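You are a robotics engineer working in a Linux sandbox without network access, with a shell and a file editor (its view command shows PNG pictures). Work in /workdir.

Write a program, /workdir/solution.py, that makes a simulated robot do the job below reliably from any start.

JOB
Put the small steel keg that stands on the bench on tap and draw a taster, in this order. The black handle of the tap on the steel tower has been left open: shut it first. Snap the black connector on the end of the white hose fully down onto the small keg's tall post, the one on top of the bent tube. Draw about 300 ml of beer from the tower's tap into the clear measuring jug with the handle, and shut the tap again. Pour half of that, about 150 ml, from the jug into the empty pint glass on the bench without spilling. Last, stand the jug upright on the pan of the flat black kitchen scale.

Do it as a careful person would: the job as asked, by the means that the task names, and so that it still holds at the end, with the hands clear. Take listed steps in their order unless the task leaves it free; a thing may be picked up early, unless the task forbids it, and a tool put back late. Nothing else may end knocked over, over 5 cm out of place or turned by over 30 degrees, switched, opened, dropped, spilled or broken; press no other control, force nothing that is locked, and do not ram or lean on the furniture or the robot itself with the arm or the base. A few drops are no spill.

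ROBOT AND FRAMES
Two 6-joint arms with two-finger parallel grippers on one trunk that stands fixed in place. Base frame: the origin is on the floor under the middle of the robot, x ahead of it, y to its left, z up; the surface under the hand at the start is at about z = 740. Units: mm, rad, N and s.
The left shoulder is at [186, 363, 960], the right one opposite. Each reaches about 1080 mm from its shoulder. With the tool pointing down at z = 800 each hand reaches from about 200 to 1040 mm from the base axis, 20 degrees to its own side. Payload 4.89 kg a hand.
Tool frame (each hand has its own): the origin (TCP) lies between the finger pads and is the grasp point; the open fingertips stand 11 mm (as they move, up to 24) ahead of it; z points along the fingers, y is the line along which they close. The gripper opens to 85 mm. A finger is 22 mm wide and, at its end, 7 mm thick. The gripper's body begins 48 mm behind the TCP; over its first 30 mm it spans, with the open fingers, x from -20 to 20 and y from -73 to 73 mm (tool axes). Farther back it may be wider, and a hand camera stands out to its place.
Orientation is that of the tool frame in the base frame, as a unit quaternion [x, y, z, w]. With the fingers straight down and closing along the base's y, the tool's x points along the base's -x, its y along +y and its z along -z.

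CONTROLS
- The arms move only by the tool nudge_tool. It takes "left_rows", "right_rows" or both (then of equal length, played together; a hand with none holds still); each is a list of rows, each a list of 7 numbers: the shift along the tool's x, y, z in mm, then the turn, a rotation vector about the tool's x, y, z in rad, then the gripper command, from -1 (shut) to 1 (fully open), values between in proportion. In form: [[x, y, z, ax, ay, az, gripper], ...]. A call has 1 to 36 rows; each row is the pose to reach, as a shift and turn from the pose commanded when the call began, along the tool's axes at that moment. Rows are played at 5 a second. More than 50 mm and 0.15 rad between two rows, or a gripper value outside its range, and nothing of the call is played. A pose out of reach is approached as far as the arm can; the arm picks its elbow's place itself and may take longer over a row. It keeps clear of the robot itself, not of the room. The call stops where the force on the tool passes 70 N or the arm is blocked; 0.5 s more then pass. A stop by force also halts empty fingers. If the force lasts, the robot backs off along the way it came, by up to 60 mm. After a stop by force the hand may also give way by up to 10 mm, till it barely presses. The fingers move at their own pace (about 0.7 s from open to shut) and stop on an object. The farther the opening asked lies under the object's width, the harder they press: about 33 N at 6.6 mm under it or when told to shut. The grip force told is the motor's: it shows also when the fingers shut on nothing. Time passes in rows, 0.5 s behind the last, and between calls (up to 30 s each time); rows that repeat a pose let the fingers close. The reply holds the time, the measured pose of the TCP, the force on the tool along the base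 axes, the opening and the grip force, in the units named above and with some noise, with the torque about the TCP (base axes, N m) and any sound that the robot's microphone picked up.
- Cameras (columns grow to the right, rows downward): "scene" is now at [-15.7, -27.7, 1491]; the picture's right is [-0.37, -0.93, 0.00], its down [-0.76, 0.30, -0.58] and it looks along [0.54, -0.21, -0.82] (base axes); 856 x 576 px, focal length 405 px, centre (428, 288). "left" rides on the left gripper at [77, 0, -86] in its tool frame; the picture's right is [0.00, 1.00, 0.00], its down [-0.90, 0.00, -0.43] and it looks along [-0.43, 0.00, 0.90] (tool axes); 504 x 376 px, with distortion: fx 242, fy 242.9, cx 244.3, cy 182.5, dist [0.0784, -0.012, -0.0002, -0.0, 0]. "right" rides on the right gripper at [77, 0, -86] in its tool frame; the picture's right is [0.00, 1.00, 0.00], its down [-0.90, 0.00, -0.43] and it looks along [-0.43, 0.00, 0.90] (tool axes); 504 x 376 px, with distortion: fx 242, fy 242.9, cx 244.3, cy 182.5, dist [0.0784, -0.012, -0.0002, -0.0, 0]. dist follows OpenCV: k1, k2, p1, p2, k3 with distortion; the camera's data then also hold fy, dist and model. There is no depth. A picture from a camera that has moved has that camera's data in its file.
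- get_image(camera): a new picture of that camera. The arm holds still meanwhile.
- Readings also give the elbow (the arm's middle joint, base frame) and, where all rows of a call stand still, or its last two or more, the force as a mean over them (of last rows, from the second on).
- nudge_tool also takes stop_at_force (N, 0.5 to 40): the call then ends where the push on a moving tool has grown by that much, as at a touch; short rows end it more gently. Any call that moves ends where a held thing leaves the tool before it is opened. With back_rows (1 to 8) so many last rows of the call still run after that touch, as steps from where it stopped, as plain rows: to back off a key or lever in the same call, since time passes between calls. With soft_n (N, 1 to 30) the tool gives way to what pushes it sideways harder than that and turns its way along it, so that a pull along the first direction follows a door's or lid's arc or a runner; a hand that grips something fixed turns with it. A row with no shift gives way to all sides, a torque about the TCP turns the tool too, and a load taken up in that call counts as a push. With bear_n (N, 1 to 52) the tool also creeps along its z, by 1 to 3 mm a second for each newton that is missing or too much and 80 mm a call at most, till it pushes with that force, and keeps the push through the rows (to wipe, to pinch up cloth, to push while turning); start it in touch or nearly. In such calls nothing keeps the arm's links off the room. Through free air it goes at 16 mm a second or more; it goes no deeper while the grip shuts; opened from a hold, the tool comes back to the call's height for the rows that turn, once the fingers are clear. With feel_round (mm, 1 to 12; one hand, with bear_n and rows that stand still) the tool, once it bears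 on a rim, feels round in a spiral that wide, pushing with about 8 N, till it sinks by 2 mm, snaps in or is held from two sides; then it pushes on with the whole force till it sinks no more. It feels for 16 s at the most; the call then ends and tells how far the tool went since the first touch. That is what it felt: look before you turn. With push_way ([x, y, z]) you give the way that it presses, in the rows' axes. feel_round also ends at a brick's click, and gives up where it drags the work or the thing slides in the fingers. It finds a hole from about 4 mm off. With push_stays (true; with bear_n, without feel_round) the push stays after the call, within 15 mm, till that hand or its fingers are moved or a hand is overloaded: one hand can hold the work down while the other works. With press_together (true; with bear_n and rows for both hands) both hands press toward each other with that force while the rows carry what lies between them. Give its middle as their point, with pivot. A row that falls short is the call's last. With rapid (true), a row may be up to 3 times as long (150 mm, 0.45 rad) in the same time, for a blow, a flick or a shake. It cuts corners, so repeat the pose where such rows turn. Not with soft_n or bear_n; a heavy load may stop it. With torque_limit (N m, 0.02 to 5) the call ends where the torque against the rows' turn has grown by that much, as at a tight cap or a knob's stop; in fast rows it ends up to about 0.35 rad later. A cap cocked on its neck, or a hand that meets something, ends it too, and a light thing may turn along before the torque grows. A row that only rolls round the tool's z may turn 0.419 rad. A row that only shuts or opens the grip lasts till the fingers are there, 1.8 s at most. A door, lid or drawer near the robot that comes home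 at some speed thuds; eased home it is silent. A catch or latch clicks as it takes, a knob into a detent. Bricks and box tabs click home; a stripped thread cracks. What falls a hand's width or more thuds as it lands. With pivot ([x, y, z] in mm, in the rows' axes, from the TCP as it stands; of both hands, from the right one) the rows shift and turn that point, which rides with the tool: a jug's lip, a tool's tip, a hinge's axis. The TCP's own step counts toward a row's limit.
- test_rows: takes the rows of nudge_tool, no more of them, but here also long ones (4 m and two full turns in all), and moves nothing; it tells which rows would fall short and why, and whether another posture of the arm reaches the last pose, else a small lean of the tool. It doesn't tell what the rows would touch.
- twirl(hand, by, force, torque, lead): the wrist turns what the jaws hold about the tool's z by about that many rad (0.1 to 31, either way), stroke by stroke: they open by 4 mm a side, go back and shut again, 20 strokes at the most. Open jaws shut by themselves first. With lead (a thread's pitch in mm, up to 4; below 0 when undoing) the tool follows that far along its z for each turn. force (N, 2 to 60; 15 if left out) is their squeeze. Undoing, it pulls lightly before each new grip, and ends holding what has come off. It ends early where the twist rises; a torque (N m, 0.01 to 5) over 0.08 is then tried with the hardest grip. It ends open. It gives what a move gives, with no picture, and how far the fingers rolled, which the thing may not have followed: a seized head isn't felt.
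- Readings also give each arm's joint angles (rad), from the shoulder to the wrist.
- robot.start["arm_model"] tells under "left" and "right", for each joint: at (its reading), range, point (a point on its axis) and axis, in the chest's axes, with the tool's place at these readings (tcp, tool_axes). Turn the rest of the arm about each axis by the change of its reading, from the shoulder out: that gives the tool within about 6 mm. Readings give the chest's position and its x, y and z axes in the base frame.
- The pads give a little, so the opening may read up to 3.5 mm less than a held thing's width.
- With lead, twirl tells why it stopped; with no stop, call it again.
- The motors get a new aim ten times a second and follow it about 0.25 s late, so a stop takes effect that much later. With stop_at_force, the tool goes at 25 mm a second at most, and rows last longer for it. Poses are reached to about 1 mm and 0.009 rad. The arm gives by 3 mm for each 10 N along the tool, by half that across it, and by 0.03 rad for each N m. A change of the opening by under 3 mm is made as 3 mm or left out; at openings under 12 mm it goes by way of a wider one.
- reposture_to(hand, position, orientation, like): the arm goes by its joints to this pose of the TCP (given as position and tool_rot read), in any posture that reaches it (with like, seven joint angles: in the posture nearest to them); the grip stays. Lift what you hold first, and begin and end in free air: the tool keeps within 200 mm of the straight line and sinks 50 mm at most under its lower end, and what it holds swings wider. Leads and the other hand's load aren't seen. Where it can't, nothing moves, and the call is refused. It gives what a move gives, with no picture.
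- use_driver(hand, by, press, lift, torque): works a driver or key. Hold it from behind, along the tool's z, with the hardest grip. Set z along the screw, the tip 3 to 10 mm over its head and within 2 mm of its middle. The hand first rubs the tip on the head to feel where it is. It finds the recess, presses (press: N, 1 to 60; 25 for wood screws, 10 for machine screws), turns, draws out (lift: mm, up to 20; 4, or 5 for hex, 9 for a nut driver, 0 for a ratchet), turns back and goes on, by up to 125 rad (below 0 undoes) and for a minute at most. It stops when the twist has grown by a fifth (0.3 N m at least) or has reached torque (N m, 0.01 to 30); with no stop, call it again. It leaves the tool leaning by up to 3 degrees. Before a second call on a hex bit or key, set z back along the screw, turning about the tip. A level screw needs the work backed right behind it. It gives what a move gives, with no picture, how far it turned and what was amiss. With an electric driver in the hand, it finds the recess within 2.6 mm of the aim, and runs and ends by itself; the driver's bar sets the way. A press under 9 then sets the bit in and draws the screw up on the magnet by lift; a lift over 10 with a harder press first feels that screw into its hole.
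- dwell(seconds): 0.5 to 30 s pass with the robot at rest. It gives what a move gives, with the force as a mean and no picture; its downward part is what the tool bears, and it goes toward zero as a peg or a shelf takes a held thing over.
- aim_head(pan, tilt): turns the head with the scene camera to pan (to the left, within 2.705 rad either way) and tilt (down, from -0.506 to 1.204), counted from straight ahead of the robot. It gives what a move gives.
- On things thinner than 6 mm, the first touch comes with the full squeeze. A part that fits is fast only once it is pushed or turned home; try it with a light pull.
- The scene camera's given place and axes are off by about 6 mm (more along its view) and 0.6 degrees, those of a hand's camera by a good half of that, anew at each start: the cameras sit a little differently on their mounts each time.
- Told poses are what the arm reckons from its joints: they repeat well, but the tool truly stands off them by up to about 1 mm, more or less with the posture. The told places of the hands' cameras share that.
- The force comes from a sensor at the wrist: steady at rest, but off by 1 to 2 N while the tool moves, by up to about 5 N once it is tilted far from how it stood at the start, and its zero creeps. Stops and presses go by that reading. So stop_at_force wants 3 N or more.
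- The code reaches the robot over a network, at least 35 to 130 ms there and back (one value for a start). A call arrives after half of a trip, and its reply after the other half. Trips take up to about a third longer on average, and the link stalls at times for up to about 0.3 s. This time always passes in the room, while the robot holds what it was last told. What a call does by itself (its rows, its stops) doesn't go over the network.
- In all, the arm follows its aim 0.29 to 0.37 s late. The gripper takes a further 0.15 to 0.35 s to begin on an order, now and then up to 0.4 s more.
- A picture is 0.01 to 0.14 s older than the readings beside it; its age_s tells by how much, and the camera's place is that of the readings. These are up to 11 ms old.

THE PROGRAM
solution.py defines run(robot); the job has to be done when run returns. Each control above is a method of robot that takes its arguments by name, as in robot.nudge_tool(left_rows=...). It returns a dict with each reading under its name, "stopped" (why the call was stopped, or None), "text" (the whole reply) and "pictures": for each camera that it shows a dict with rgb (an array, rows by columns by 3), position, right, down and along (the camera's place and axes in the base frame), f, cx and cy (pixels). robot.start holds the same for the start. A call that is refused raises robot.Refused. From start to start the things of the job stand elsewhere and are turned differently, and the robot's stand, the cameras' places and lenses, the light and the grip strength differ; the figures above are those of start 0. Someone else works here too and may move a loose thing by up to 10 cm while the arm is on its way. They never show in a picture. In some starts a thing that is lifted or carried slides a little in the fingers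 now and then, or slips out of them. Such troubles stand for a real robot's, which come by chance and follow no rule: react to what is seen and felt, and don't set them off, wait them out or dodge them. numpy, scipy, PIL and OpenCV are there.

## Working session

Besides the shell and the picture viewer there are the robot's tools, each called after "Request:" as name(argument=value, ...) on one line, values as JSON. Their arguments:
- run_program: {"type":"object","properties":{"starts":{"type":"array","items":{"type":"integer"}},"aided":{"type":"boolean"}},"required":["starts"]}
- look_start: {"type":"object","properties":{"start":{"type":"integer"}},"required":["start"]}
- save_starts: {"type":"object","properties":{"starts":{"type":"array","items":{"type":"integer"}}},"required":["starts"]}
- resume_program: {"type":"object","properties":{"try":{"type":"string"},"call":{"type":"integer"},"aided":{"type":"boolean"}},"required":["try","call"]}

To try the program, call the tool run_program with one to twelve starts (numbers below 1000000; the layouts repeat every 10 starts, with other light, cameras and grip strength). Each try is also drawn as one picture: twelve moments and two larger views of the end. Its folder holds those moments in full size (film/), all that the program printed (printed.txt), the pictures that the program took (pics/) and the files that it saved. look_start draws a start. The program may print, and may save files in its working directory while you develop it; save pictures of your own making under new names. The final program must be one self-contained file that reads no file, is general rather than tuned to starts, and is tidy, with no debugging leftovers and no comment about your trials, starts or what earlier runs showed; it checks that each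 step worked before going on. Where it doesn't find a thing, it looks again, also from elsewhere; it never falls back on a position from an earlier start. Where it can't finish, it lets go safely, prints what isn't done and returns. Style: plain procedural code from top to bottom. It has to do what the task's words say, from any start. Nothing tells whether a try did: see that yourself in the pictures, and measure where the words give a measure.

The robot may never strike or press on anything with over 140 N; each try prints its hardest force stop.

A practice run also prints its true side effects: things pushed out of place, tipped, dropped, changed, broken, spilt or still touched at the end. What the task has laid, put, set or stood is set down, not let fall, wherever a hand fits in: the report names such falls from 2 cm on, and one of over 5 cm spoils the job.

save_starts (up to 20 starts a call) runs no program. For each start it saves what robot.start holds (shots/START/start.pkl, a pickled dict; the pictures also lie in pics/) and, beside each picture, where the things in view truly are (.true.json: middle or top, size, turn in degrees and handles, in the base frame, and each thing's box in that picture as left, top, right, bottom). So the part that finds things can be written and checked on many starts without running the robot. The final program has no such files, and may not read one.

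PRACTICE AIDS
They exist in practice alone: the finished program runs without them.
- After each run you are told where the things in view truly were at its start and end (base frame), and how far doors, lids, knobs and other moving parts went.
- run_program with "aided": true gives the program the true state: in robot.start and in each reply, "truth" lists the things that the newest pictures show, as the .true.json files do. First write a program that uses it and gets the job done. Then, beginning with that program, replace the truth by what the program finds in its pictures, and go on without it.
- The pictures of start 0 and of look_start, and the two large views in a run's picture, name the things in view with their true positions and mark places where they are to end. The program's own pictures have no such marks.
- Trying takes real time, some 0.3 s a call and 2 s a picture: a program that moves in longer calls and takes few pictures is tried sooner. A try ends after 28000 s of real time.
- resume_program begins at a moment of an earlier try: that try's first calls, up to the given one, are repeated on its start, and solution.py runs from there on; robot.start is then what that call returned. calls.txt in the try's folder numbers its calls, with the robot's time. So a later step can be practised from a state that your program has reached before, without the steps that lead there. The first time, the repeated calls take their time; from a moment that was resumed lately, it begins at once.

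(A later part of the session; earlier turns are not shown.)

Request:
run_program(starts=[131,133,44,89,140,142], aided=false)

```text
start 131: the program ran to its end; ended at 572 s after 328 calls; force stops 0; side effects: spilled 138 ml or g; jug was dropped, not set down; something was spilt; picture: runs/034_start131/film.png
truly, at the start (base frame, mm): tap handle middle [788.0, 150.0, 1074.0], turned to 32.0 degrees (shut 0.0, open 32.0); small keg beer post middle [480.0, -70.0, 1194.0], turned to 0.0 degrees (shut 0.0, open 180.0); measuring jug middle [295.0, 171.0, 812.0], turned -3.0 degrees; pint glass middle [437.0, 501.0, 815.0], turned 180.0 degrees; kitchen scale pan top [358.0, -470.0, 758.0], turned -90.0 degrees; small keg gas post middle [516.0, -32.0, 1081.0], turned to 0.0 degrees (shut 0.0, open 180.0); small keg clamp swing bolt middle [507.0, -91.0, 1057.0], turned to 0.1 degrees (shut 0.0, open 95.0); small keg clamp middle [492.0, -45.0, 1057.0], turned -98.0 degrees; small keg clamp wing nut middle [538.0, -96.0, 1057.0], turned to 4.8 degrees (shut 0.0, open 2520.0); small keg clamp jaw middle [530.0, -48.0, 1057.0], turned to -0.2 degrees (shut 0.0, open 115.0); small keg cap middle [508.0, -45.0, 983.0], turned 0.0 degrees
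truly, at the end (base frame, mm): tap handle middle [820.0, 150.0, 1083.0], turned to 0.0 degrees (shut 0.0, open 32.0); small keg beer post middle [480.0, -70.0, 1194.0], turned to 0.0 degrees (shut 0.0, open 180.0); pint glass middle [437.0, 501.0, 815.0], turned 180.0 degrees; kitchen scale pan top [358.0, -470.0, 758.0], turned -90.0 degrees; black beer disconnect middle [463.0, -81.0, 1213.0], turned -150.0 degrees; black beer disconnect collar middle [479.0, -71.0, 1200.0], slid to -0.0 (shut 0.0, open 4.0)
truly, parts that move: tap handle turns from 0 (shut) to 32 (open) degrees: 32 at the start, -0 to 32 on the way, 0 at the end; small keg beer post turns from 0 (shut) to 180 (open) degrees: 0 at the start, 0 to 0 on the way, 0 at the end; small keg gas post turns from 0 (shut) to 180 (open) degrees: 0 at the start, 0 to 0 on the way, 0 at the end; small keg clamp swing bolt turns from 0 (shut) to 95 (open) degrees: 0.1 at the start, 0.1 to 0.2 on the way, 0.2 at the end; small keg clamp wing nut turns from 0 (shut) to 2520 (open) degrees: 4.8 at the start, 4.8 to 5.6 on the way, 5.6 at the end; small keg clamp jaw turns from 0 (shut) to 115 (open) degrees: -0.2 at the start, -0.2 to -0.2 on the way, -0.2 at the end; regulator knob turns from 0 (shut) to 300 (open) degrees: 0 at the start, 0 to 0 on the way, 0 at the end; gas bottle valve turns from 0 (shut) to 270 (open) degrees: 0 at the start, 0 to 0 on the way, 0 at the end
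Stopped: the jug is not to be found. Not done: stand the jug on the scale.

start 133: the program crashed; ended at 416 s after 227 calls; force stops 0; side effects: jug is still touched; picture: runs/034_start133/film.png
truly, at the start (base frame, mm): tap handle middle [888.0, 100.0, 1074.0], turned to 32.0 degrees (shut 0.0, open 32.0); small keg beer post middle [580.0, -120.0, 1194.0], turned to 0.0 degrees (shut 0.0, open 180.0); measuring jug middle [363.0, 298.0, 812.0], turned 36.0 degrees; pint glass middle [709.0, 122.0, 815.0], turned -29.0 degrees; kitchen scale pan top [458.0, -520.0, 758.0], turned -90.0 degrees; small keg clamp middle [592.0, -95.0, 1057.0], turned -98.0 degrees; small keg gas post middle [616.0, -82.0, 1081.0], turned to 0.0 degrees (shut 0.0, open 180.0); small keg clamp swing bolt middle [607.0, -141.0, 1057.0], turned to 0.1 degrees (shut 0.0, open 95.0); small keg clamp jaw middle [630.0, -98.0, 1057.0], turned to -0.2 degrees (shut 0.0, open 115.0); small keg clamp wing nut middle [638.0, -146.0, 1057.0], turned to 4.8 degrees (shut 0.0, open 2520.0); small keg cap middle [608.0, -95.0, 983.0], turned 0.0 degrees
truly, at the end (base frame, mm): tap handle middle [920.0, 100.0, 1083.0], turned to 0.1 degrees (shut 0.0, open 32.0); small keg beer post middle [580.0, -120.0, 1194.0], turned to 0.0 degrees (shut 0.0, open 180.0); measuring jug middle [592.0, 140.0, 834.0], turned 80.0 degrees; pint glass middle [709.0, 122.0, 815.0], turned -29.0 degrees; kitchen scale pan top [458.0, -520.0, 758.0], turned -90.0 degrees; red gas hose middle [798.0, 303.0, 813.0]; grey gas disconnect middle [629.0, 450.0, 753.0], turned -90.0 degrees; grey gas disconnect collar middle [646.0, 465.0, 753.0], slid to -0.0 (shut 0.0, open 4.0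); small keg middle [609.0, -95.0, 898.0], turned 0.0 degrees; drip tray grate middle [865.0, 100.0, 751.0], turned -90.0 degrees; drip tray middle [865.0, 100.0, 750.0], turned -90.0 degrees; bleeder valve middle [791.0, 438.0, 753.0], turned -90.0 degrees; bleeder pull ring middle [741.0, 470.0, 753.0], slid to -0.0 (shut 0.0, open 5.0); small keg cap middle [608.0, -95.0, 983.0], turned 0.0 degrees; small keg clamp middle [592.0, -95.0, 1057.0], turned -98.0 degrees; beer line middle [705.0, -126.0, 913.0]
truly, parts that move: tap handle turns from 0 (shut) to 32 (open) degrees: 32 at the start, -0 to 32 on the way, 0.1 at the end; small keg beer post turns from 0 (shut) to 180 (open) degrees: 0 at the start, 0 to 0 on the way, 0 at the end; small keg gas post turns from 0 (shut) to 180 (open) degrees: 0 at the start, 0 to 0 on the way, 0 at the end; small keg clamp swing bolt turns from 0 (shut) to 95 (open) degrees: 0.1 at the start, 0.1 to 0.2 on the way, 0.2 at the end; small keg clamp jaw turns from 0 (shut) to 115 (open) degrees: -0.2 at the start, -0.2 to -0.2 on the way, -0.2 at the end; small keg clamp wing nut turns from 0 (shut) to 2520 (open) degrees: 4.8 at the start, 4.8 to 5.2 on the way, 5.2 at the end; grey gas disconnect collar slides from 0 (shut) to 4 (open) mm: -0 at the start, -0 to -0 on the way, -0 at the end; bleeder pull ring slides from 0 (shut) to 5 (open) mm: -0 at the start, -0 to -0 on the way, -0 at the end
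Traceback (most recent call last):
  File "solution.py", line 1590, in run
    steps[0][1](robot)
    ~~~~~~~~~~~^^^^^^^
  File "solution.py", line 1529, in pour_half
    and (attempt > 2 or glass_is_there(robot, angle))
                        ~~~~~~~~~~~~~~^^^^^^^^^^^^^^
  File "solution.py", line 1497, in glass_is_there
    looks.append((np.abs(q - start).sum() + height / 100, jug_pose('left', (place, axes))))
                         ~~^~~~~~~
TypeError: unsupported operand type(s) for -: 'float' and 'NoneType'

start 44: the program ran to its end; ended at 556 s after 321 calls; force stops 0; side effects: none; picture: runs/034_start44/film.png
truly, at the start (base frame, mm): tap handle middle [788.0, 200.0, 1074.0], turned to 32.0 degrees (shut 0.0, open 32.0); small keg beer post middle [480.0, -20.0, 1194.0], turned to 0.0 degrees (shut 0.0, open 180.0); measuring jug middle [319.0, 505.0, 812.0], turned -82.0 degrees; pint glass middle [468.0, 266.0, 815.0], turned 82.0 degrees; kitchen scale pan top [358.0, -420.0, 758.0], turned -90.0 degrees; small keg clamp swing bolt middle [507.0, -41.0, 1057.0], turned to 0.1 degrees (shut 0.0, open 95.0); small keg gas post middle [516.0, 18.0, 1081.0], turned to 0.0 degrees (shut 0.0, open 180.0); small keg clamp middle [492.0, 5.0, 1057.0], turned -98.0 degrees; small keg clamp wing nut middle [538.0, -46.0, 1057.0], turned to 4.8 degrees (shut 0.0, open 2520.0); small keg clamp jaw middle [530.0, 2.0, 1057.0], turned to -0.2 degrees (shut 0.0, open 115.0); small keg cap middle [508.0, 5.0, 983.0], turned 0.0 degrees
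truly, at the end (base frame, mm): tap handle middle [820.0, 200.0, 1083.0], turned to 0.0 degrees (shut 0.0, open 32.0); small keg beer post middle [480.0, -20.0, 1194.0], turned to 0.0 degrees (shut 0.0, open 180.0); measuring jug middle [348.0, -407.0, 830.0], turned 119.0 degrees; pint glass middle [468.0, 266.0, 815.0], turned 82.0 degrees; kitchen scale pan top [358.0, -420.0, 758.0], turned -90.0 degrees; black beer disconnect middle [463.0, -31.0, 1213.0], turned -152.0 degrees
truly, parts that move: tap handle turns from 0 (shut) to 32 (open) degrees: 32 at the start, -0 to 32 on the way, 0 at the end; small keg beer post turns from 0 (shut) to 180 (open) degrees: 0 at the start, 0 to 0 on the way, 0 at the end; small keg clamp swing bolt turns from 0 (shut) to 95 (open) degrees: 0.1 at the start, 0.1 to 0.2 on the way, 0.2 at the end; small keg gas post turns from 0 (shut) to 180 (open) degrees: 0 at the start, 0 to 0 on the way, 0 at the end; small keg clamp wing nut turns from 0 (shut) to 2520 (open) degrees: 4.8 at the start, 4.8 to 5.3 on the way, 5.3 at the end; small keg clamp jaw turns from 0 (shut) to 115 (open) degrees: -0.2 at the start, -0.2 to -0.2 on the way, -0.2 at the end; regulator knob turns from 0 (shut) to 300 (open) degrees: 0 at the start, 0 to 0 on the way, 0 at the end; gas bottle valve turns from 0 (shut) to 270 (open) degrees: 0 at the start, 0 to 0 on the way, 0 at the end

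start 89: the program ran to its end; ended at 559 s after 338 calls; force stops 0; side effects: none; picture: runs/034_start89/film.png
truly, at the start (base frame, mm): tap handle middle [788.0, 150.0, 1074.0], turned to 32.0 degrees (shut 0.0, open 32.0); small keg beer post middle [480.0, -70.0, 1194.0], turned to 0.0 degrees (shut 0.0, open 180.0); measuring jug middle [301.0, 327.0, 812.0], turned 11.0 degrees; pint glass middle [440.0, 464.0, 815.0], turned -6.0 degrees; kitchen scale pan top [358.0, -470.0, 758.0], turned -90.0 degrees; small keg gas post middle [516.0, -31.0, 1081.0], turned to 0.0 degrees (shut 0.0, open 180.0); small keg clamp middle [492.0, -45.0, 1057.0], turned -98.0 degrees; small keg clamp swing bolt middle [507.0, -91.0, 1057.0], turned to 0.1 degrees (shut 0.0, open 95.0); small keg clamp wing nut middle [538.0, -96.0, 1057.0], turned to 4.8 degrees (shut 0.0, open 2520.0); small keg clamp jaw middle [530.0, -48.0, 1057.0], turned to -0.2 degrees (shut 0.0, open 115.0); small keg cap middle [508.0, -45.0, 983.0], turned 0.0 degrees
truly, at the end (base frame, mm): tap handle middle [820.0, 150.0, 1083.0], turned to 0.0 degrees (shut 0.0, open 32.0); small keg beer post middle [480.0, -70.0, 1194.0], turned to 0.0 degrees (shut 0.0, open 180.0); measuring jug middle [348.0, -461.0, 830.0], turned 130.0 degrees; pint glass middle [440.0, 464.0, 815.0], turned -6.0 degrees; kitchen scale pan top [358.0, -470.0, 758.0], turned -90.0 degrees; black beer disconnect middle [463.0, -81.0, 1213.0], turned -152.0 degrees; black beer disconnect collar middle [479.0, -71.0, 1200.0], slid to -0.0 (shut 0.0, open 4.0)
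truly, parts that move: tap handle turns from 0 (shut) to 32 (open) degrees: 32 at the start, -0 to 32 on the way, 0 at the end; small keg beer post turns from 0 (shut) to 180 (open) degrees: 0 at the start, 0 to 0 on the way, 0 at the end; small keg gas post turns from 0 (shut) to 180 (open) degrees: 0 at the start, 0 to 0 on the way, 0 at the end; small keg clamp swing bolt turns from 0 (shut) to 95 (open) degrees: 0.1 at the start, 0.1 to 0.2 on the way, 0.2 at the end; small keg clamp wing nut turns from 0 (shut) to 2520 (open) degrees: 4.8 at the start, 4.8 to 5.3 on the way, 5.3 at the end; small keg clamp jaw turns from 0 (shut) to 115 (open) degrees: -0.2 at the start, -0.2 to -0.2 on the way, -0.2 at the end; regulator knob turns from 0 (shut) to 300 (open) degrees: 0 at the start, 0 to 0 on the way, 0 at the end; gas bottle valve turns from 0 (shut) to 270 (open) degrees: 0 at the start, 0 to 0 on the way, 0 at the end

start 140: the program ran to its end; ended at 655 s after 366 calls; force stops 0; side effects: none; picture: runs/034_start140/film.png
truly, at the start (base frame, mm): tap handle middle [788.0, 150.0, 1074.0], turned to 32.0 degrees (shut 0.0, open 32.0); small keg beer post middle [480.0, -70.0, 1194.0], turned to 0.0 degrees (shut 0.0, open 180.0); measuring jug middle [270.0, 73.0, 812.0], turned -116.0 degrees; pint glass middle [571.0, 159.0, 815.0], turned 94.0 degrees; kitchen scale pan top [358.0, -470.0, 758.0], turned -90.0 degrees; small keg gas post middle [516.0, -32.0, 1081.0], turned to 0.0 degrees (shut 0.0, open 180.0); small keg clamp swing bolt middle [507.0, -91.0, 1057.0], turned to 0.1 degrees (shut 0.0, open 95.0); small keg clamp middle [492.0, -45.0, 1057.0], turned -98.0 degrees; small keg clamp wing nut middle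 [538.0, -96.0, 1057.0], turned to 4.8 degrees (shut 0.0, open 2520.0); small keg clamp jaw middle [530.0, -48.0, 1057.0], turned to -0.2 degrees (shut 0.0, open 115.0); small keg cap middle [508.0, -45.0, 983.0], turned 0.0 degrees
truly, at the end (base frame, mm): tap handle middle [820.0, 150.0, 1083.0], turned to 0.0 degrees (shut 0.0, open 32.0); small keg beer post middle [480.0, -70.0, 1194.0], turned to 0.0 degrees (shut 0.0, open 180.0); measuring jug middle [348.0, -485.0, 830.0], turned -119.0 degrees; pint glass middle [571.0, 159.0, 815.0], turned 94.0 degrees; kitchen scale pan top [358.0, -470.0, 758.0], turned -90.0 degrees; black beer disconnect middle [462.0, -80.0, 1213.0], turned -157.0 degrees; black beer disconnect collar middle [479.0, -71.0, 1200.0], slid to -0.0 (shut 0.0, open 4.0)
truly, parts that move: tap handle turns from 0 (shut) to 32 (open) degrees: 32 at the start, -0 to 32 on the way, 0 at the end; small keg beer post turns from 0 (shut) to 180 (open) degrees: 0 at the start, 0 to 0 on the way, 0 at the end; small keg gas post turns from 0 (shut) to 180 (open) degrees: 0 at the start, 0 to 0 on the way, 0 at the end; small keg clamp swing bolt turns from 0 (shut) to 95 (open) degrees: 0.1 at the start, 0.1 to 0.2 on the way, 0.2 at the end; small keg clamp wing nut turns from 0 (shut) to 2520 (open) degrees: 4.8 at the start, 4.8 to 5.3 on the way, 5.3 at the end; small keg clamp jaw turns from 0 (shut) to 115 (open) degrees: -0.2 at the start, -0.2 to -0.2 on the way, -0.2 at the end; regulator knob turns from 0 (shut) to 300 (open) degrees: 0 at the start, 0 to 0 on the way, 0 at the end; gas bottle valve turns from 0 (shut) to 270 (open) degrees: 0 at the start, 0 to 0 on the way, 0 at the end

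start 142: the program ran to its end; ended at 503 s after 283 calls; force stops 0; side effects: none; picture: runs/034_start142/film.png
truly, at the start (base frame, mm): tap handle middle [788.0, 150.0, 1074.0], turned to 32.0 degrees (shut 0.0, open 32.0); small keg beer post middle [480.0, -70.0, 1194.0], turned to 0.0 degrees (shut 0.0, open 180.0); measuring jug middle [391.0, 264.0, 812.0], turned 172.0 degrees; pint glass middle [623.0, 167.0, 815.0], turned -92.0 degrees; kitchen scale pan top [358.0, -470.0, 758.0], turned -90.0 degrees; small keg clamp swing bolt middle [507.0, -91.0, 1057.0], turned to 0.1 degrees (shut 0.0, open 95.0); small keg gas post middle [516.0, -32.0, 1081.0], turned to 0.0 degrees (shut 0.0, open 180.0); small keg clamp middle [492.0, -45.0, 1057.0], turned -98.0 degrees; small keg clamp wing nut middle [538.0, -96.0, 1057.0], turned to 4.8 degrees (shut 0.0, open 2520.0); small keg clamp jaw middle [530.0, -48.0, 1057.0], turned to -0.2 degrees (shut 0.0, open 115.0); small keg cap middle [508.0, -45.0, 983.0], turned 0.0 degrees
truly, at the end (base frame, mm): tap handle middle [820.0, 150.0, 1083.0], turned to 0.0 degrees (shut 0.0, open 32.0); small keg beer post middle [480.0, -70.0, 1194.0], turned to 0.0 degrees (shut 0.0, open 180.0); measuring jug middle [355.0, -453.0, 830.0], turned 105.0 degrees; pint glass middle [623.0, 167.0, 815.0], turned -92.0 degrees; kitchen scale pan top [358.0, -470.0, 758.0], turned -90.0 degrees; black beer disconnect middle [463.0, -82.0, 1213.0], turned -149.0 degrees; black beer disconnect collar middle [479.0, -71.0, 1200.0], slid to -0.0 (shut 0.0, open 4.0)
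truly, parts that move: tap handle turns from 0 (shut) to 32 (open) degrees: 32 at the start, -0 to 32 on the way, 0 at the end; small keg beer post turns from 0 (shut) to 180 (open) degrees: 0 at the start, 0 to 0 on the way, 0 at the end; small keg clamp swing bolt turns from 0 (shut) to 95 (open) degrees: 0.1 at the start, 0.1 to 0.2 on the way, 0.2 at the end; small keg gas post turns from 0 (shut) to 180 (open) degrees: 0 at the start, 0 to 0 on the way, 0 at the end; small keg clamp wing nut turns from 0 (shut) to 2520 (open) degrees: 4.8 at the start, 4.8 to 5.2 on the way, 5.2 at the end; small keg clamp jaw turns from 0 (shut) to 115 (open) degrees: -0.2 at the start, -0.2 to -0.2 on the way, -0.2 at the end; regulator knob turns from 0 (shut) to 300 (open) degrees: 0 at the start, 0 to 0 on the way, 0 at the end; gas bottle valve turns from 0 (shut) to 270 (open) degrees: 0 at the start, 0 to 0 on the way, 0 at the end
```

```bash
cd /workdir; cat src/c_find.py
```

```text
# ---------------------------------------------------------------- looking

def snapshot(robot, camera):
    LAST.update(robot.get_image(camera=camera)); view = LAST['pictures'][camera]
    view = {name: np.array(value) for name, value in view.items() if name in VIEW_DATA}
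    return {**view, 'opening': readings[camera + '_width']} if camera in SIDE else view


def picture(robot, camera):
    """A picture at rest. A hand camera's place is corrected by what its view of the fingers has shown."""
    note(robot.dwell(seconds=0.5))
    view = snapshot(robot, camera)
    if camera in mounts:
        view['position'] = view['position'] - pose(camera)[1] @ mounts[camera]['error']
    return view


def held_view(robot, hand):
    """A picture in the tool's frame, for what the fingers hold."""
    view = snapshot(robot, hand)
    view.pop('opening')
    return {**view, **mounts[hand]}


def calibrate(hand, views, poses):
    """Finds how far the hand's camera sits from its told place, from the open fingers in several pictures."""
    views = [seen_from(view, *tool) for view, tool in zip(views, poses)]
    mount = {name: np.mean([view[name] for view in views], axis=0) for name in ('position', 'right', 'down', 'along')}
    bare = [{**view, **mount} for view in views]
    for view in bare:
        view.pop('opening')
    error, fit = match(bare, fingers_model, np.zeros(3), [12, 10.5, 16.5], [1.5] * 3)
    log('calibrate', hand, error, fit)
    mounts[hand] = {**mount, 'position': mount['position'] - error, 'error': error}


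def wide_views(robot, hand, shift=0):
    """Pictures of the hand's half of the bench from high above it."""
    set_grip(robot, hand, 85)
    views, poses = [], []
    for ahead, aside, height, lean in LOOKOUTS:
        place = np.array([ahead + shift, -SIDE[hand] * (aside - shift), height], float)
        if travel(robot, hand, place, turn(Y, -lean) @ frame(-Z, -X)):
            views.append(picture(robot, hand))
            poses.append(pose(hand))
            keep('survey', views[-1])
    require(views and park(robot, hand), 'the %s arm cannot look over the bench' % hand)
    if hand not in mounts:
        calibrate(hand, views, poses)
        for view, (_, axes) in zip(views, poses):
            view['position'] = view['position'] - axes @ mounts[hand]['error']
    return views


def look_at(robot, hand, target, distance, azimuths, elevation):
    """A picture of the target from the first of these directions where the hand has room, in a list; or an empty list."""
    for azimuth in azimuths:
        sight = np.cos(elevation) * heading(azimuth) - np.sin(elevation) * Z
        for roll in (0, 0.8, -0.8, 1.6, -1.6, np.pi):
            axes = frame(sight, -heading(azimuth) - Z) @ turn(Z, roll) @ turn(Y, CLEAR_VIEW)
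            place = target - distance * sight - axes @ CAMERA_AT
            if clearance(hand, inverse(hand, place, axes), loads.get(hand)) > 30 and travel(robot, hand, place, axes):
                return [picture(robot, hand)]
    return []


def look_down(robot, hand, target, distance, elevation=1.45):
    ahead = np.arctan2(*(target - ARM_BASE[hand])[1::-1])
    views = look_at(robot, hand, target, distance, ahead + np.array([0, 0.6, -0.6, 1.3, -1.3, 3.1]), elevation)
    return views or look_at(robot, hand, target, distance, ahead + np.array([0, 0.6, -0.6]), elevation - 0.45)


# ---------------------------------------------------------------- what is known to be in the way

def mark_keg(foot):
    found['keg'] = foot
    obstacles['keg'] = [(*foot[:2], KEG_RADIUS + 9, 0, foot[2] + KEG_HEIGHT + 28)]
    obstacles['post'] = [(*foot[:2], 70, 0, foot[2] + POST_HEIGHT + 10)]


def mark_post(figures):
    tip, axis = figures[:3], np.array([*figures[3:], np.sqrt(1 - figures[3:] @ figures[3:])])
    found['post'] = tip, axis
    obstacles['post'] = [(*found['keg'][:2], 60, 0, tip[2] - 95), (*tip[:2], 22, 0, tip[2])]


def mark_tap(pivot, angle):
    axes = turn(Z, angle)
    found['tap'] = pivot, axes

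    def column(ahead, aside, radius, bottom, top):
        return (*(pivot + axes @ [ahead, aside, 0])[:2], radius, pivot[2] + bottom, pivot[2] + top)

    obstacles['tap'] = [column(80, 0, 42, -300, 38), column(15, 0, 22, -45, 15), column(0, 0, 14, 0, 104)]
    obstacles['open handle'] = [column(-25, 0, 30, 20, 100)]
    obstacles['spout'] = [column(-SPOUT_AHEAD + 8, 0, 16, -80, -10)]
    obstacles['gas supply'] = [column(45, 270, 75, -300, 260), column(0, 215, 45, -300, 110),
                               column(-50, 185, 40, -300, -60)]


def mark_jug(foot, angle):
    found['jug'] = foot, angle
    obstacles['jug'] = [(*foot[:2], JUG_RADIUS + 8, 0, foot[2] + JUG_HEIGHT),
                        (*(foot + 85 * heading(angle))[:2], 20, 0, foot[2] + JUG_HEIGHT - 12)]


def mark_glass(rim):
    found['glass'] = rim
    obstacles['glass'] = [(*rim[:2], GLASS_RADIUS + 4, 0, rim[2])]


# ---------------------------------------------------------------- finding the things

def search(views, thing):
    """The likeliest places of a thing anywhere on the bench, as figures with their fit."""
    model, height, turns, spans, steps, reach = {
        'keg': (keg_model, 0, [], [], [12, 12, 0], 3),
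        'tap': (tap_model, TAP_HEIGHT, [0, TAP_OPEN], [0.7, 0], [12, 12, 0, 0.35, 0], 2.5),
        'jug': (ring_model(JUG_RADIUS), JUG_HEIGHT - 1.5, [], [], [6, 6, 0], 2),
        'glass': (ring_model(GLASS_RADIUS), GLASS_HEIGHT, [], [], [6, 6, 0], 2),
        'scale': (scale_model, PAN_HEIGHT, [0], [3.1], [24, 24, 0, 0.26], 4),
        'plug': (lump_model, PLUG_RADIUS, [0], [1.57], [7, 7, 0, 0.52], 2)}[thing]
    eyes = np.array([view['position'][1] for view in views])
    guess = np.array([580, (eyes.min() + eyes.max()) / 2, BENCH + height, *turns])
    return matches(views, model, guess, [400, np.ptp(eyes) / 2 + 220, 0, *spans], steps, reach, 8)


def survey(robot):
    """Finds the things of the job, roughly, and the bare places between them."""
    views = []
    for shift in (0, 70, -50):
        views += wide_views(robot, 'left', shift) + wide_views(robot, 'right', shift)
        (keg, keg_fit), (tap, tap_fit) = search(views, 'keg')[0], search(views, 'tap')[0]
        log('survey', keg, keg_fit, tap, tap_fit)
        if keg_fit > 0.14 and tap_fit > 0.2:
            break
    else:
        raise RuntimeError('the keg or the tap is not to be seen')
    mark_keg(keg)
    mark_tap(tap[:3], tap[3])
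    rough = {thing: search(views, thing)[0] for thing in ('jug', 'glass', 'scale')}; log(rough)
    found['glass'], found['scale'] = rough['glass'][0], rough['scale'][0]
    found['jug'] = np.array([*rough['jug'][0][:2], BENCH]), 0.0
    lumps = [figures for figures, _ in search([view for view in views if view['position'][1] < 0], 'plug')]
    found['plug'] = next((lump for lump in lumps if np.linalg.norm(lump[:3] - found['scale'][:3]) > 130), lumps[0])
    find_jug(robot, 'left')
    find_glass(robot)
    places = [keg, tap, found['jug'][0], found['glass'], found['scale'][:3] - 60 * X]
    found['spots'] = bare_spots(views, [place[:2] for place in places])


def bare_spots(views, places):
    """Points, in the area that these places span, round which the pictures show nothing but the bench's wood."""
    low, high = np.min(places, axis=0) - 60, np.max(places, axis=0) + 60
    grid = np.dstack(np.broadcast_arrays(*np.ogrid[low[0]:high[0]:5, low[1]:high[1]:5], BENCH))
    votes = 0
    for view in views:
        pixels = project(view, grid)
        seen, colour = in_sight(view, pixels), sample(layer(view, 'any', 1.5), pixels)
        if seen.sum() > 300:
            usual = np.percentile(colour[seen], 60, axis=0)
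            wood = np.all(colour[..., :2] > usual[:2] / 2, axis=2) & (np.abs(colour[..., 2] - usual[2]) < 0.25)
            votes = votes + seen * (wood - 0.4)
    bare = cv2.erode(np.uint8(votes > 0), cv2.getStructuringElement(cv2.MORPH_ELLIPSE, (23, 23)), borderValue=0)
    return grid[::4, ::4][bare[::4, ::4] > 0]


def locate(robot, hand, thing, place, distance, fit_to, least, elevation=1.45):
    """Looks where a thing was last seen, then all over the hand's half of the bench, and last straight at it."""
    others = [np.array([x, -SIDE[hand] * y, place[2]]) for x in range(270, 900, 150) for y in (-100, 130, 360, 590)]
    others.sort(key=lambda other: np.linalg.norm(other - place))
    for target, far in [(place, distance), (place, 1.4 * distance)] + [(other, 1.2 * distance) for other in others]:
        for _ in range(3):
            views = look_down(robot, hand, target, far, elevation)
            figures, fit = fit_to(views, target) if views else (target, 0)
            if views: keep(thing, views[0]); log(thing, target, figures, fit)
            centred = np.linalg.norm(figures[:2] - target[:2]) < 40
            if centred and fit > least:
                return figures
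            if centred or fit < 0.5 * least:
                break
            target, far = np.array([*figures[:2], place[2]]), distance
    raise RuntimeError('the %s is not to be found' % thing)


def standing_jug(views, near):
    """The jug on the bench, or raised as on the drip tray, and how well it fits."""
    rim, _ = max((match(views, ring_model(JUG_RADIUS), [*near[:2], floor + JUG_HEIGHT - 1.5], [120, 120, 0], [3, 3, 0], 2.5)
                  for floor in (BENCH, BENCH + TRAY_HEIGHT)), key=lambda pair: pair[1])
    return match(views, jug_model, [*(rim - (JUG_HEIGHT - 1.5) * Z), 0], [3, 3, 0, np.pi], [1.5, 1.5, 0, 0.08])


def find_jug(robot, hand):
    foot = found['jug'][0]
    figures = locate(robot, hand, 'jug', foot + JUG_HEIGHT * Z, 260, standing_jug, 0.25, 1.45 if foot[2] < BENCH + 5 else 1.25)
    mark_jug(figures[:3], figures[3])


def jug_is_there(robot, hand):
    """From just above the jug: whether it stands where it was thought to. Corrects its place."""
    (foot, angle), side = found['jug'], found['side']
    view, grip = picture(robot, hand), foot + turn(Z, angle) @ JUG_GRIP
    keep('jugnear', view)
    figures, fit = match([view], rim_arc_model(12 * side, 88 * side), [*grip, angle, 0, 0], [15, 15, 0, 0, 0, 0],
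                         [1.5, 1.5, 0, 0, 0, 0], 3.5)
    log('jugnear', figures[:3] - grip, fit)
    if fit < 0.4 or np.linalg.norm(figures[:3] - grip) > 12:
        return False
    mark_jug(foot + figures[:3] - grip, angle)
    return True


def jug_in_hand(robot, hand):
    """The tool's pose in the frame of the jug that it holds, or None if the jug has gone."""
    if readings[hand + '_width'] < 35:
        return None
    grip, axes = fresh_hold(found['side'])
    view = held_view(robot, hand)
    keep('jughand', view)
    figures, fit = match([seen_from(view, 0 * Z, axes.T)], rim_arc_model(24 * found['side'], 72 * found['side']),
                         [1.5, 0, -15, 0, -0.03, 0], [0, 0, 27, 0, 0.06, 0], [0.3, 0.3, 1, 0, 0.02, 0], 3.5)
    log('held', figures, fit)
    if fit < 0.3:
        return found['hold']
    sag = turn(Y, (figures[4] - JUG_SAG) / 2)
    return grip - sag.T @ figures[:3], sag.T @ axes


def standing_glass(views, near):
    return match(views, ring_model(GLASS_RADIUS), near, [120, 120, 0], [3, 3, 0], 2.5)


def find_glass(robot):
    mark_glass(locate(robot, 'left', 'glass', found['glass'], 250, standing_glass, 0.35))


def rim_is_there(robot, radius, rim, least):
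    """Whether the left hand's camera shows a rim of this radius where it was thought to be."""
    view = picture(robot, 'left')
    keep('watch', view)
    place, fit = match([view], ring_model(radius), rim, [12, 12, 0], [2, 2, 0], 2.5)
    log('watch', place - rim, fit)
    return fit > least and np.linalg.norm(place - rim) < 8


def jug_is_on_scale(robot):
    """From aside, since the rim does not show against the black pan: whether the jug stands upright on it."""
    pan, angle = pan_centre(), found['jug'][1]
    for elevation in (0.8, 0.6):
        for view in look_down(robot, 'right', pan + JUG_HEIGHT * Z, 280, elevation):
            keep('final', view)
            figures, fit = match([view], jug_model, [*pan, angle], [30, 30, 0, 0], [2, 2, 0, 0.05])
            log('final', figures[:3] - pan, fit)
            if fit > 0.2:
                return True
    return False


def lying_scale(views, near):
    return match(views, scale_model, [*near, 0], [120, 120, 0, np.pi], [8, 8, 0, 0.08], 4)


def find_scale(robot):
    found['scale'] = locate(robot, 'right', 'scale', found['scale'][:3], 380, lying_scale, 0.45)


def scale_is_there(robot):
    """From above the scale: whether it lies where it was thought to."""
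    view = picture(robot, 'right')
    keep('scalenear', view)
    figures, fit = match([view], scale_model, found['scale'], [110, 110, 0, 0.5], [4, 4, 0, 0.05], 4)
    log('scalenear', figures, fit)
    return fit > 0.3 and np.linalg.norm(figures[:2] - found['scale'][:2]) < 15


def pan_centre():
    return found['scale'][:3] + PAN_AHEAD * heading(found['scale'][3])


def tap_yaw():
    return np.arctan2(found['tap'][1][1, 0], found['tap'][1][0, 0])


def find_tap(robot):
    """Finds the tap exactly, from two sides. Returns how far it is open."""
    for distance in (270, 340):
        pivot, yaw = found['tap'][0], tap_yaw()
        views = [view for azimuths in ([0.25, 0.1, 0.4], [-0.6, -0.4, -0.8]) for view in
                 look_at(robot, 'left', pivot - 20 * heading(yaw) - 10 * Z, distance, yaw + np.array(azimuths), 0.75)]
        if len(views) == 2:
            keep('tap', views[0]); keep('tap', views[1])
            figures, fit = match(views, tap_model, [*pivot, yaw, 0.28], [12, 12, 0, 0.1, 0.28], [3, 3, 0, 0.05, 0.07])
            log('tap', figures, fit)
            if fit > 0.3:
                mark_tap(figures[:3], figures[3])
                return figures[4]
    raise RuntimeError('the tap handle is not to be seen')


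def tap_angle(robot):
    pivot, yaw = found['tap'][0], tap_yaw()
    for azimuths in ([-0.6, -0.4], [-0.8, -0.9], [0.5, 0.3]):
        for view in look_at(robot, 'left', pivot + 40 * Z, 250, yaw + np.array(azimuths), 0.75):
            keep('tapangle', view)
            figures, fit = match([view], handle_model, [*pivot, yaw, 0.28], [0, 0, 0, 0, 0.4], [0.7, 0.7, 0.3, 0, 0.04])
            log('tapangle', figures, fit)
            if fit > 0.35:
                return figures[4]
    raise RuntimeError('the tap handle is not to be seen')


def insert_axes():
    """Tool axes at the post: x along it, and z the way that leaves elbow and wrist farthest from stretched."""
    tip, axis = found['post']

    def ease(axes):
        q = inverse('right', tip + 60 * axis, axes)
        return -1 if q is None else min(q[2], 1.5 * q[4])

    return max((frame(np.cross(np.cross(axis, heading(a)), axis), axis) for a in np.radians(np.arange(100, 180, 5))),
               key=ease)


def post_figures():
    tip, axis = found['post']
    return np.array([*tip, *axis[:2]])


def find_post(robot):
    """Finds the post from two sides, and then again from close by, with the hand as it will bring the connector."""
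    set_grip(robot, 'right', 85)
    for attempt in range(3):
        if attempt:
            mark_keg(search(wide_views(robot, 'right', 40 * attempt), 'keg')[0][0])
        far = [view for azimuth in (1.6, 2.2) for view in look_at(
            robot, 'right', found['keg'] + (POST_HEIGHT - 30) * Z, 240, azimuth + np.array([0, -0.15, 0.15, -0.3]), 0.35)]
        if len(far) < 2:
            continue
        keep('postfar', far[0]); keep('postfar', far[1])
        figures, _ = match(far, lambda figures, eye: post_model(post_on_keg(figures), eye), [*found['keg'], 0],
                           [12, 12, 6, np.pi], [4, 4, 3, 0.12])
        figures, fit = match(far, post_model, post_on_keg(figures[None])[0], [2, 2, 6, 0, 0], [2, 2, 2, 0.03, 0.03])
        log('postfar', figures, fit)
        if fit < 0.6:
            continue
        mark_post(figures)
        axes, near = insert_axes(), []
        for shift in ([0, -50, -70], [0, 45, -70], [10, 0, -45]):
            if glide(robot, 'right', figures[:3] + axes @ shift) if near else travel(robot, 'right', figures[:3] + axes @ shift, axes):
                near.append(picture(robot, 'right'))
                keep('post', near[-1])
        glide(robot, 'right', aims['right'][0] - 50 * axes[:, 2])
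        if len(near) == 3:
            figures, fit = match(near, post_model, figures, [9, 9, 6, 0.06, 0.06], [1.5, 1.5, 1.5, 0.03, 0.03])
            log('post', figures, fit)
            if fit > 0.5:
                mark_post(figures)
                return
    raise RuntimeError('the tall post is not to be seen')


def lying_plug(views, near):
    """The connector on the bench, with its barb to either side, and how well it fits."""
    return max((match(views, plug_model, [*near, 0, 0, roll], [120, 120, 0, np.pi, 0, 0], [5, 5, 0, 0.26, 0, 0], 2.5)
                for roll in (0, np.pi)), key=lambda pair: pair[1])


def find_plug(robot):
    found['plug'] = locate(robot, 'right', 'connector', found['plug'][:3], 240, lying_plug, 0.45)


def plug_is_there(robot):
    """From just above the connector: whether it lies where it was thought to. Corrects its place."""
    view = picture(robot, 'right')
    keep('plugnear', view)
    figures, fit = match([view], plug_model, found['plug'], [12, 12, 0, 0.3, 0, 0], [2, 2, 0, 0.1, 0, 0])
    log('plugnear', figures, fit)
    if fit < 0.4 or np.linalg.norm(figures[:2] - found['plug'][:2]) > 10:
        return False
    found['plug'] = figures
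    return True


def plug_in_hand(robot):
    """The connector's pose in the tool's frame, as figures, or None if it has turned in the fingers or has gone."""
    if not 17 < readings['right_width'] < 30:
        return None
    view, figures = held_view(robot, 'right'), found['grip'].copy()
    keep('plughand', view)
    slide, fit = match([view], mouth_model(figures[:3]), [0], [12], [0.5])
    if fit > 0.45 and abs(slide[0]) > 1.5:
        figures[:3] = slid(figures[:3], slide)
    log('plughand', slide, fit, figures, score([view], plug_model, figures[None], 2.5))
    return figures if score([view], plug_model, figures[None], 2.5)[0] > 0.13 else None


def plug_depth(robot):
    """How far down the post the connector is seen to be, or None if it is not seen there."""
    (tip, axis), view = found['post'], picture(robot, 'right')
    keep('seated', view)
    view = seen_from(view, tip, aims['right'][1])
    figures, fit = match([view], plug_model, [0, 0, 0, 0, 0, found['grip'][5]], [24, 2, 0, 0, 0, 0.6], [1.5, 2, 0.2, 0.02, 0, 0.3])
    log('seated', figures, fit)
    return COLLAR - figures[0] if fit > 0.25 else None
```

```bash
cd /workdir; cat src/b_match.py src/b_models.py
```

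```text
# ---------------------------------------------------------------- matching outlines to pictures

def project(view, points):
    offset = points - view['position']
    depth = np.maximum(offset @ view['along'], 1)
    x, y = offset @ view['right'] / depth, offset @ view['down'] / depth
    k1, k2, p1, p2, k3 = view.get('dist', np.zeros(5))
    r2 = np.minimum(x * x + y * y, 3)
    gain = 1 + r2 * (k1 + r2 * (k2 + r2 * k3))
    x, y = x * gain + 2 * p1 * x * y + p2 * (r2 + 2 * x * x), y * gain + p1 * (r2 + 2 * y * y) + 2 * p2 * x * y
    return np.stack([view['cx'] + view['f'] * x, view['cy'] + view.get('fy', view['f']) * y], axis=-1)


def seen_from(view, place, axes):
    """The view with its camera's place and axes told in another frame."""
    return {**view, 'position': (view['position'] - place) @ axes,
            **{name: view[name] @ axes for name in ('right', 'down', 'along')}}


def sample(image, pixels):
    flat = np.clip(pixels, -9, 9999).astype(np.float32).reshape(len(pixels), -1, 2)
    values = cv2.remap(image, flat, None, cv2.INTER_LINEAR, borderMode=cv2.BORDER_REPLICATE)
    return values.reshape(pixels.shape[:-1] + image.shape[2:])


def layer(view, kind, reach):
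    """The picture as brightness, colour or warmth (wood is warm, steel is not), blurred to suit the reach."""
    if (kind, reach) not in view:
        rgb = cv2.GaussianBlur(view['rgb'].astype(np.float32), (0, 0), 0.5 * reach)
        grey = rgb.mean(axis=2)
        warmth = (rgb[..., 0] - rgb[..., 2]) / (grey + 20)
        black, light = np.percentile(grey, [0.5, 75])
        rgb, grey = (rgb - black) / (light - black), (grey - black) / (light - black)
        layers = {'steel': 1.5 * warmth, 'black': np.minimum(rgb.max(axis=2), 0.6),
                  'any': np.dstack([grey, 1.5 * warmth, 3 * (rgb[..., 1] - grey)])}
        view[kind, reach] = layers.get(kind, grey).astype(np.float32)
    return view[kind, reach]


def seen_as(view, strokes):
    """Where the strokes lie in the picture, and the way across each of them, out of the body."""
    ends = project(view, strokes)
    run = ends[..., 1, :] - ends[..., 0, :]
    return ends.mean(axis=-2), run[..., ::-1] * [-1, 1] / (np.linalg.norm(run, axis=-1, keepdims=True) + 1e-6)


def in_sight(view, pixels):
    """Whether the pixels lie in the picture and not behind the fingers."""
    inside = np.all((pixels > 1) & (pixels < np.array(view['rgb'].shape[1::-1]) - 2), axis=-1)
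    if 'opening' in view:
        inside &= (pixels[..., 1] < FINGER_ROW) | (np.abs(pixels[..., 0] - view['cx']) < 0.75 * view['opening'])
    return inside


def evidence(view, middle, across, kind, reach):
    """How well (up to 1) the picture shows a thin dark line there, or the edge of a dark, a steel or any body."""
    reach = max(reach, 3.5) if kind == 'band' else reach
    image = layer(view, kind, reach)
    if kind in ('line', 'band'):
        sides = np.minimum(sample(image, middle + 2 * reach * across), sample(image, middle - 2 * reach * across))
        contrast = 2 * (sides - sample(image, middle)) / (sides + 0.15)
    else:
        contrast = sample(image, middle + reach * across) - sample(image, middle - reach * across)
        if kind == 'any':
            contrast = np.linalg.norm(contrast, axis=-1)
    return in_sight(view, middle) * contrast / (np.abs(contrast) + 0.15)


def score(views, model, figures, reach):
    """The mean evidence for each row of figures. A stroke out of sight counts as half a stroke without any."""
    total = count = 0
    for view in views:
        for kind, strokes in model(figures, view['position']):
            middle, across = seen_as(view, strokes)
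            total = total + evidence(view, middle, across, kind, reach).sum(axis=1)
            count = count + (0.5 + 0.5 * in_sight(view, middle)).sum(axis=1)
    return total / count


def refine(views, model, figures, steps, reach):
    """Draws each stroke to the best edge near it by robust least squares. A step is the doubt about a figure."""
    guess = figures
    for span in (2 * reach, 1.5 * reach, 2.5, 2, 1.5, 1.5):
        shifts, trials = np.linspace(-span, span, 21), figures + np.vstack([0 * steps, np.diag(steps / 10)])
        slopes, misses, trust = [], [], []
        for view in views:
            for kind, strokes in model(trials, view['position']):
                middle, across = seen_as(view, strokes)
                strength = evidence(view, middle[0] + shifts[:, None, None] * across[0], across[0], kind, max(1, span / 3))
                peak = np.maximum(strength - 0.9 * strength.max(axis=0), 0) + 1e-9
                misses.append(shifts @ peak / peak.sum(axis=0))
                trust.append(np.maximum(strength.max(axis=0), 0) ** 2 * (strength.argmax(axis=0) % 20 > 0))
                slopes.append(10 * ((middle[1:] - middle[0]) * across[0]).sum(axis=-1).T)
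        slopes, misses, trust, change = np.vstack(slopes), np.hstack(misses), np.hstack(trust), 0 * steps
        for _ in range(4):
            weighed = slopes.T * trust / (1 + (3 * (misses - slopes @ change) / span) ** 2)
            change = np.linalg.solve(weighed @ slopes + 0.05 * np.eye(len(steps)),
                                     weighed @ misses + 0.05 * (guess - figures) / (steps + 1e-9))
        figures = figures + change * steps
    return figures


def matches(views, model, guess, spans, steps, reach, count):
    """The best sets of figures within the spans round the guess, each with how well it fits the views, best first."""
    guess, steps = np.array(guess, float), np.array(steps, float)
    counts = np.round(np.array(spans) / (steps + 1e-9))
    cells = np.stack(np.meshgrid(*[np.arange(-n, n + 1) for n in counts]), axis=-1).reshape(-1, len(steps))
    scores = np.hstack([score(views, model, guess + some * steps, reach)
                        for some in np.array_split(cells, len(cells) // 2000 + 1)])
    fits = []
    while len(fits) < count and scores.max() > -1:
        cell = cells[scores.argmax()]
        scores[np.abs(cells - cell).max(axis=1) <= 2] = -1
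        fits.append(refine(views, model, guess + cell * steps, steps, reach))
    return sorted(zip(fits, score(views, model, np.array(fits), 0.75 * reach)), key=lambda pair: -pair[1])


def match(views, model, guess, spans, steps, reach=2.0):
    return matches(views, model, guess, spans, steps, reach, 5)[0]


def strokes_along(corners, length):
    """The line through the corners (rows of coordinates), cut into strokes of about this length."""
    corners = np.array(corners, float)
    points = np.vstack([np.linspace(a, b, max(1, round(np.linalg.norm(b - a) / length)), endpoint=False)
                        for a, b in zip(corners, corners[1:])] + [corners[-1]])
    return np.stack([points[:-1], points[1:]], axis=1)


def arc(radius, height, start=0, end=360, count=32):
    angles = np.radians(np.linspace(start, end, count + 1))
    return strokes_along(np.column_stack([radius * np.cos(angles), radius * np.sin(angles), 0 * angles + height]), 1e9)


def placed(strokes, origin, axes):
    """The strokes of a body's own frame at each of many places and axes."""
    return origin[:, None, None] + (strokes.reshape(-1, 3) @ np.swapaxes(axes, -1, -2)).reshape(-1, len(strokes), 2, 3)


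def turned(rotations):
    return Rotation.from_rotvec(rotations).as_matrix()


def facing(origin, axis, eye):
    """Axes for bodies of revolution: z along the axis, and -y toward the eye, so that x is the side of the outline."""
    axis = np.broadcast_to(axis, origin.shape)
    side = np.cross(axis, eye - origin)
    side /= np.linalg.norm(side, axis=-1, keepdims=True)
    return np.stack([side, np.cross(axis, side), axis], axis=-1)


def flanks(profile, length):
    """Both sides of the outline of a body of revolution, from its profile of (radius, height) going up."""
    right = strokes_along([(radius, 0, height) for radius, height in profile], length)
    return np.vstack([right, right[:, ::-1] * [-1, 1, 1]])


def silhouette(profile, origin, axis, eye, length):
    """The flanks and both ends of a body of revolution."""
    axes = facing(origin, axis, eye)
    parts = [placed(flanks(profile, length), origin, axes)]
    for (radius, height), start in ((profile[-1], 30), (profile[0], 210)):
        mirror = np.where((((eye - origin) * axis).sum(axis=1) > height)[:, None, None], 1, [1, -1, 1])
        parts.append(placed(arc(radius, height, start, start + 120, round(2 * radius / length) + 1), origin, axes * mirror))
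    return np.hstack(parts)


def posed(figures):
    """Place and axes from figures that are x, y, z, heading, pitch and roll."""
    return figures[:, :3], Rotation.from_euler('ZYX', figures[:, 3:6]).as_matrix()


# ---------------------------------------------------------------- the outlines of the things

def fingers_model(figures, eye):
    """The tips of the open fingers in the tool's frame. Figures: their shift."""
    one = strokes_along([(9.6, 50.7, 0), (9.6, 50.7, 10), (9.6, 42.5, 10), (-9.6, 42.5, 10), (-9.6, 42.5, -4)], 2)
    return [('dark', np.vstack([one, one[:, ::-1] * [1, -1, 1]]) + figures[:, None, None])]


def upright(figures):
    """Place and axes from figures that begin with x, y, z and a heading."""
    return figures[:, :3], turned(np.outer(figures[:, 3], Z))


def box(ahead, length, width, height):
    """The sides of a level rectangle, without its corners."""
    sides = [strokes_along([turn(Z, k * np.pi / 2) @ [0.5, y, 0] for y in (-0.4, 0.4)], 0.11) for k in range(4)]
    return np.vstack(sides) * [length, width, 0] + [ahead, 0, height]


def keg_model(figures, eye):
    """Figures: the middle of its foot."""
    axes = facing(figures, Z, eye)
    outline = np.vstack([arc(110, KEG_HEIGHT, 0, 180, 14), arc(KEG_RADIUS, 3, 180, 360, 14),
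                         flanks([(106, 30), (106, KEG_HEIGHT - 30)], 25)])
    return [('steel', placed(outline, figures, axes)), ('dark', placed(arc(100, KEG_HEIGHT, 0, 360, 20), figures, axes))]


def handle_model(figures, eye):
    """The tap's handle. Figures: its pivot, the heading away from the spout, and how far it is open."""
    pivot, axes = upright(figures)
    lever = (axes @ turned(np.outer(figures[:, 4], -Y)))[..., 2]
    outline = np.vstack([flanks([(6.3, 20), (10.8, 94)], 5), arc(10.8, 101, 20, 160, 5)])
    return [('dark', placed(outline, pivot, facing(pivot, lever, eye)))]


def tap_model(figures, eye):
    """The handle with the tower and the drip tray."""
    pivot, axes = upright(figures)
    tower, outline = pivot + 80 * axes[..., 0], np.vstack([flanks([(38, -200), (38, 20)], 25), arc(39, 37, 0, 180, 10)])
    return handle_model(figures, eye) + [('any', placed(outline, tower, facing(tower, Z, eye))),
                                         ('dark', placed(box(-55, 136, 168, -267), pivot, axes))]


def scale_model(figures, eye):
    """Figures: the middle of its top and its heading, away from the display."""
    return [('black', placed(box(0, 219, 168, 0), *upright(figures))),
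            ('dark', placed(box(-85, 26, 60, 0)[::2, ::-1], *upright(figures)))]


def ring_model(radius):
    """A thin dark rim. Figures: its middle."""
    return lambda figures, eye: [('line', arc(radius, 0, count=36) + figures[:, None, None])]


def jug_rim(start, end, count):
    rim = arc(1, 0, start, end, count)
    from_lip = np.abs(np.arctan2(rim[..., 1:2], -rim[..., :1]))
    return rim * (JUG_RADIUS + (JUG_LIP - JUG_RADIUS) * np.exp(-(from_lip / 0.3) ** 2)) + (JUG_HEIGHT - 1.5) * Z


def jug_model(figures, eye):
    """The rim with its lip, and the end of the handle. Figures: the middle of the foot and the handle's heading."""
    lines = [jug_rim(-140, 140, 40), jug_rim(140, 220, 24), strokes_along([(97.5, -8, 117), (97.5, 8, 117)], 1.2)]
    return [('line', placed(np.vstack(lines), *upright(figures)))]


def plug_model(figures, eye):
    """The connector with its hose barb. Figures: the middle of its collar, with x toward its top and y along the barb."""
    collar, axes = posed(figures)
    profile = [(13, -COLLAR), (13, COLLAR), (10, 11), (10, 34), (13, 35), (13, 41), (12, 42.3)]
    barb = collar + 26 * axes[..., 0]
    return [('dark', silhouette(profile, collar, axes[..., 0], eye, 3.5)),
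            ('dark', placed(flanks([(6.5, 13), (6.5, 23), (0, 24.5)], 2), barb, facing(barb, axes[..., 1], eye)))]


def slid(collar, slides):
    """Where a held connector's collar is after a slide: out of the fingers or, below zero, down its own axis."""
    return collar + slides * np.where(slides > 0, Z, X)


def mouth_model(collar):
    """The near edge of a held connector's mouth, in the tool's frame. Figure: its slide."""
    edge = arc(13, -COLLAR, 220, 320, 10)
    return lambda slides, eye: [('dark', placed(edge, slid(collar, slides), facing(slid(collar, slides), X, eye)))]


def lump_model(figures, eye):
    """The connector from afar. Figures: its middle and its heading."""
    middle, axes = upright(figures)
    return [('black', silhouette([(12, -26), (12, 26)], middle, axes[..., 0], eye, 9))]


def leaning(figures):
    """Place and axis from figures that are x, y, z and how far the axis leans along x and y."""
    return figures[:, :3], np.column_stack([figures[:, 3:], np.sqrt(1 - (figures[:, 3:] ** 2).sum(axis=1))])


def tip_model(figures, eye):
    """The tall post with its O-ring and its nut. Figures: its tip and its lean."""
    tip, axis = leaning(figures)
    axes = facing(tip, axis, eye)
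    return [('any', placed(flanks([(9, -34), (9, -22)], 4), tip, axes)),
            ('any', silhouette([(7.5, -18), (7.25, 0)], tip, axis, eye, 3)[:, :-6]),
            ('line', placed(arc(7.3, -2.5, 220, 320, 6), tip, axes))]


def post_model(figures, eye):
    """The tall post with the straight part of its tube."""
    tip, axis = leaning(figures)
    return tip_model(figures, eye) + [('any', placed(flanks([(4.75, -95), (4.75, -39)], 6), tip, facing(tip, axis, eye)))]


def post_on_keg(figures):
    """The post's figures from the keg's foot and the heading that the tube is bent to."""
    foot, axes = upright(figures)
    return np.hstack([foot + 42 * axes[..., 0] + POST_HEIGHT * Z, 0.285 * axes[:, :2, 0]])


def rim_arc_model(start, end):
    """The arc of the jug's rim that a hand's camera sees from close by. Figures: the pose of the point to grip."""
    rim = jug_rim(start, end, 24) - JUG_GRIP
    return lambda figures, eye: [('band', placed(rim, *posed(figures)))]
```

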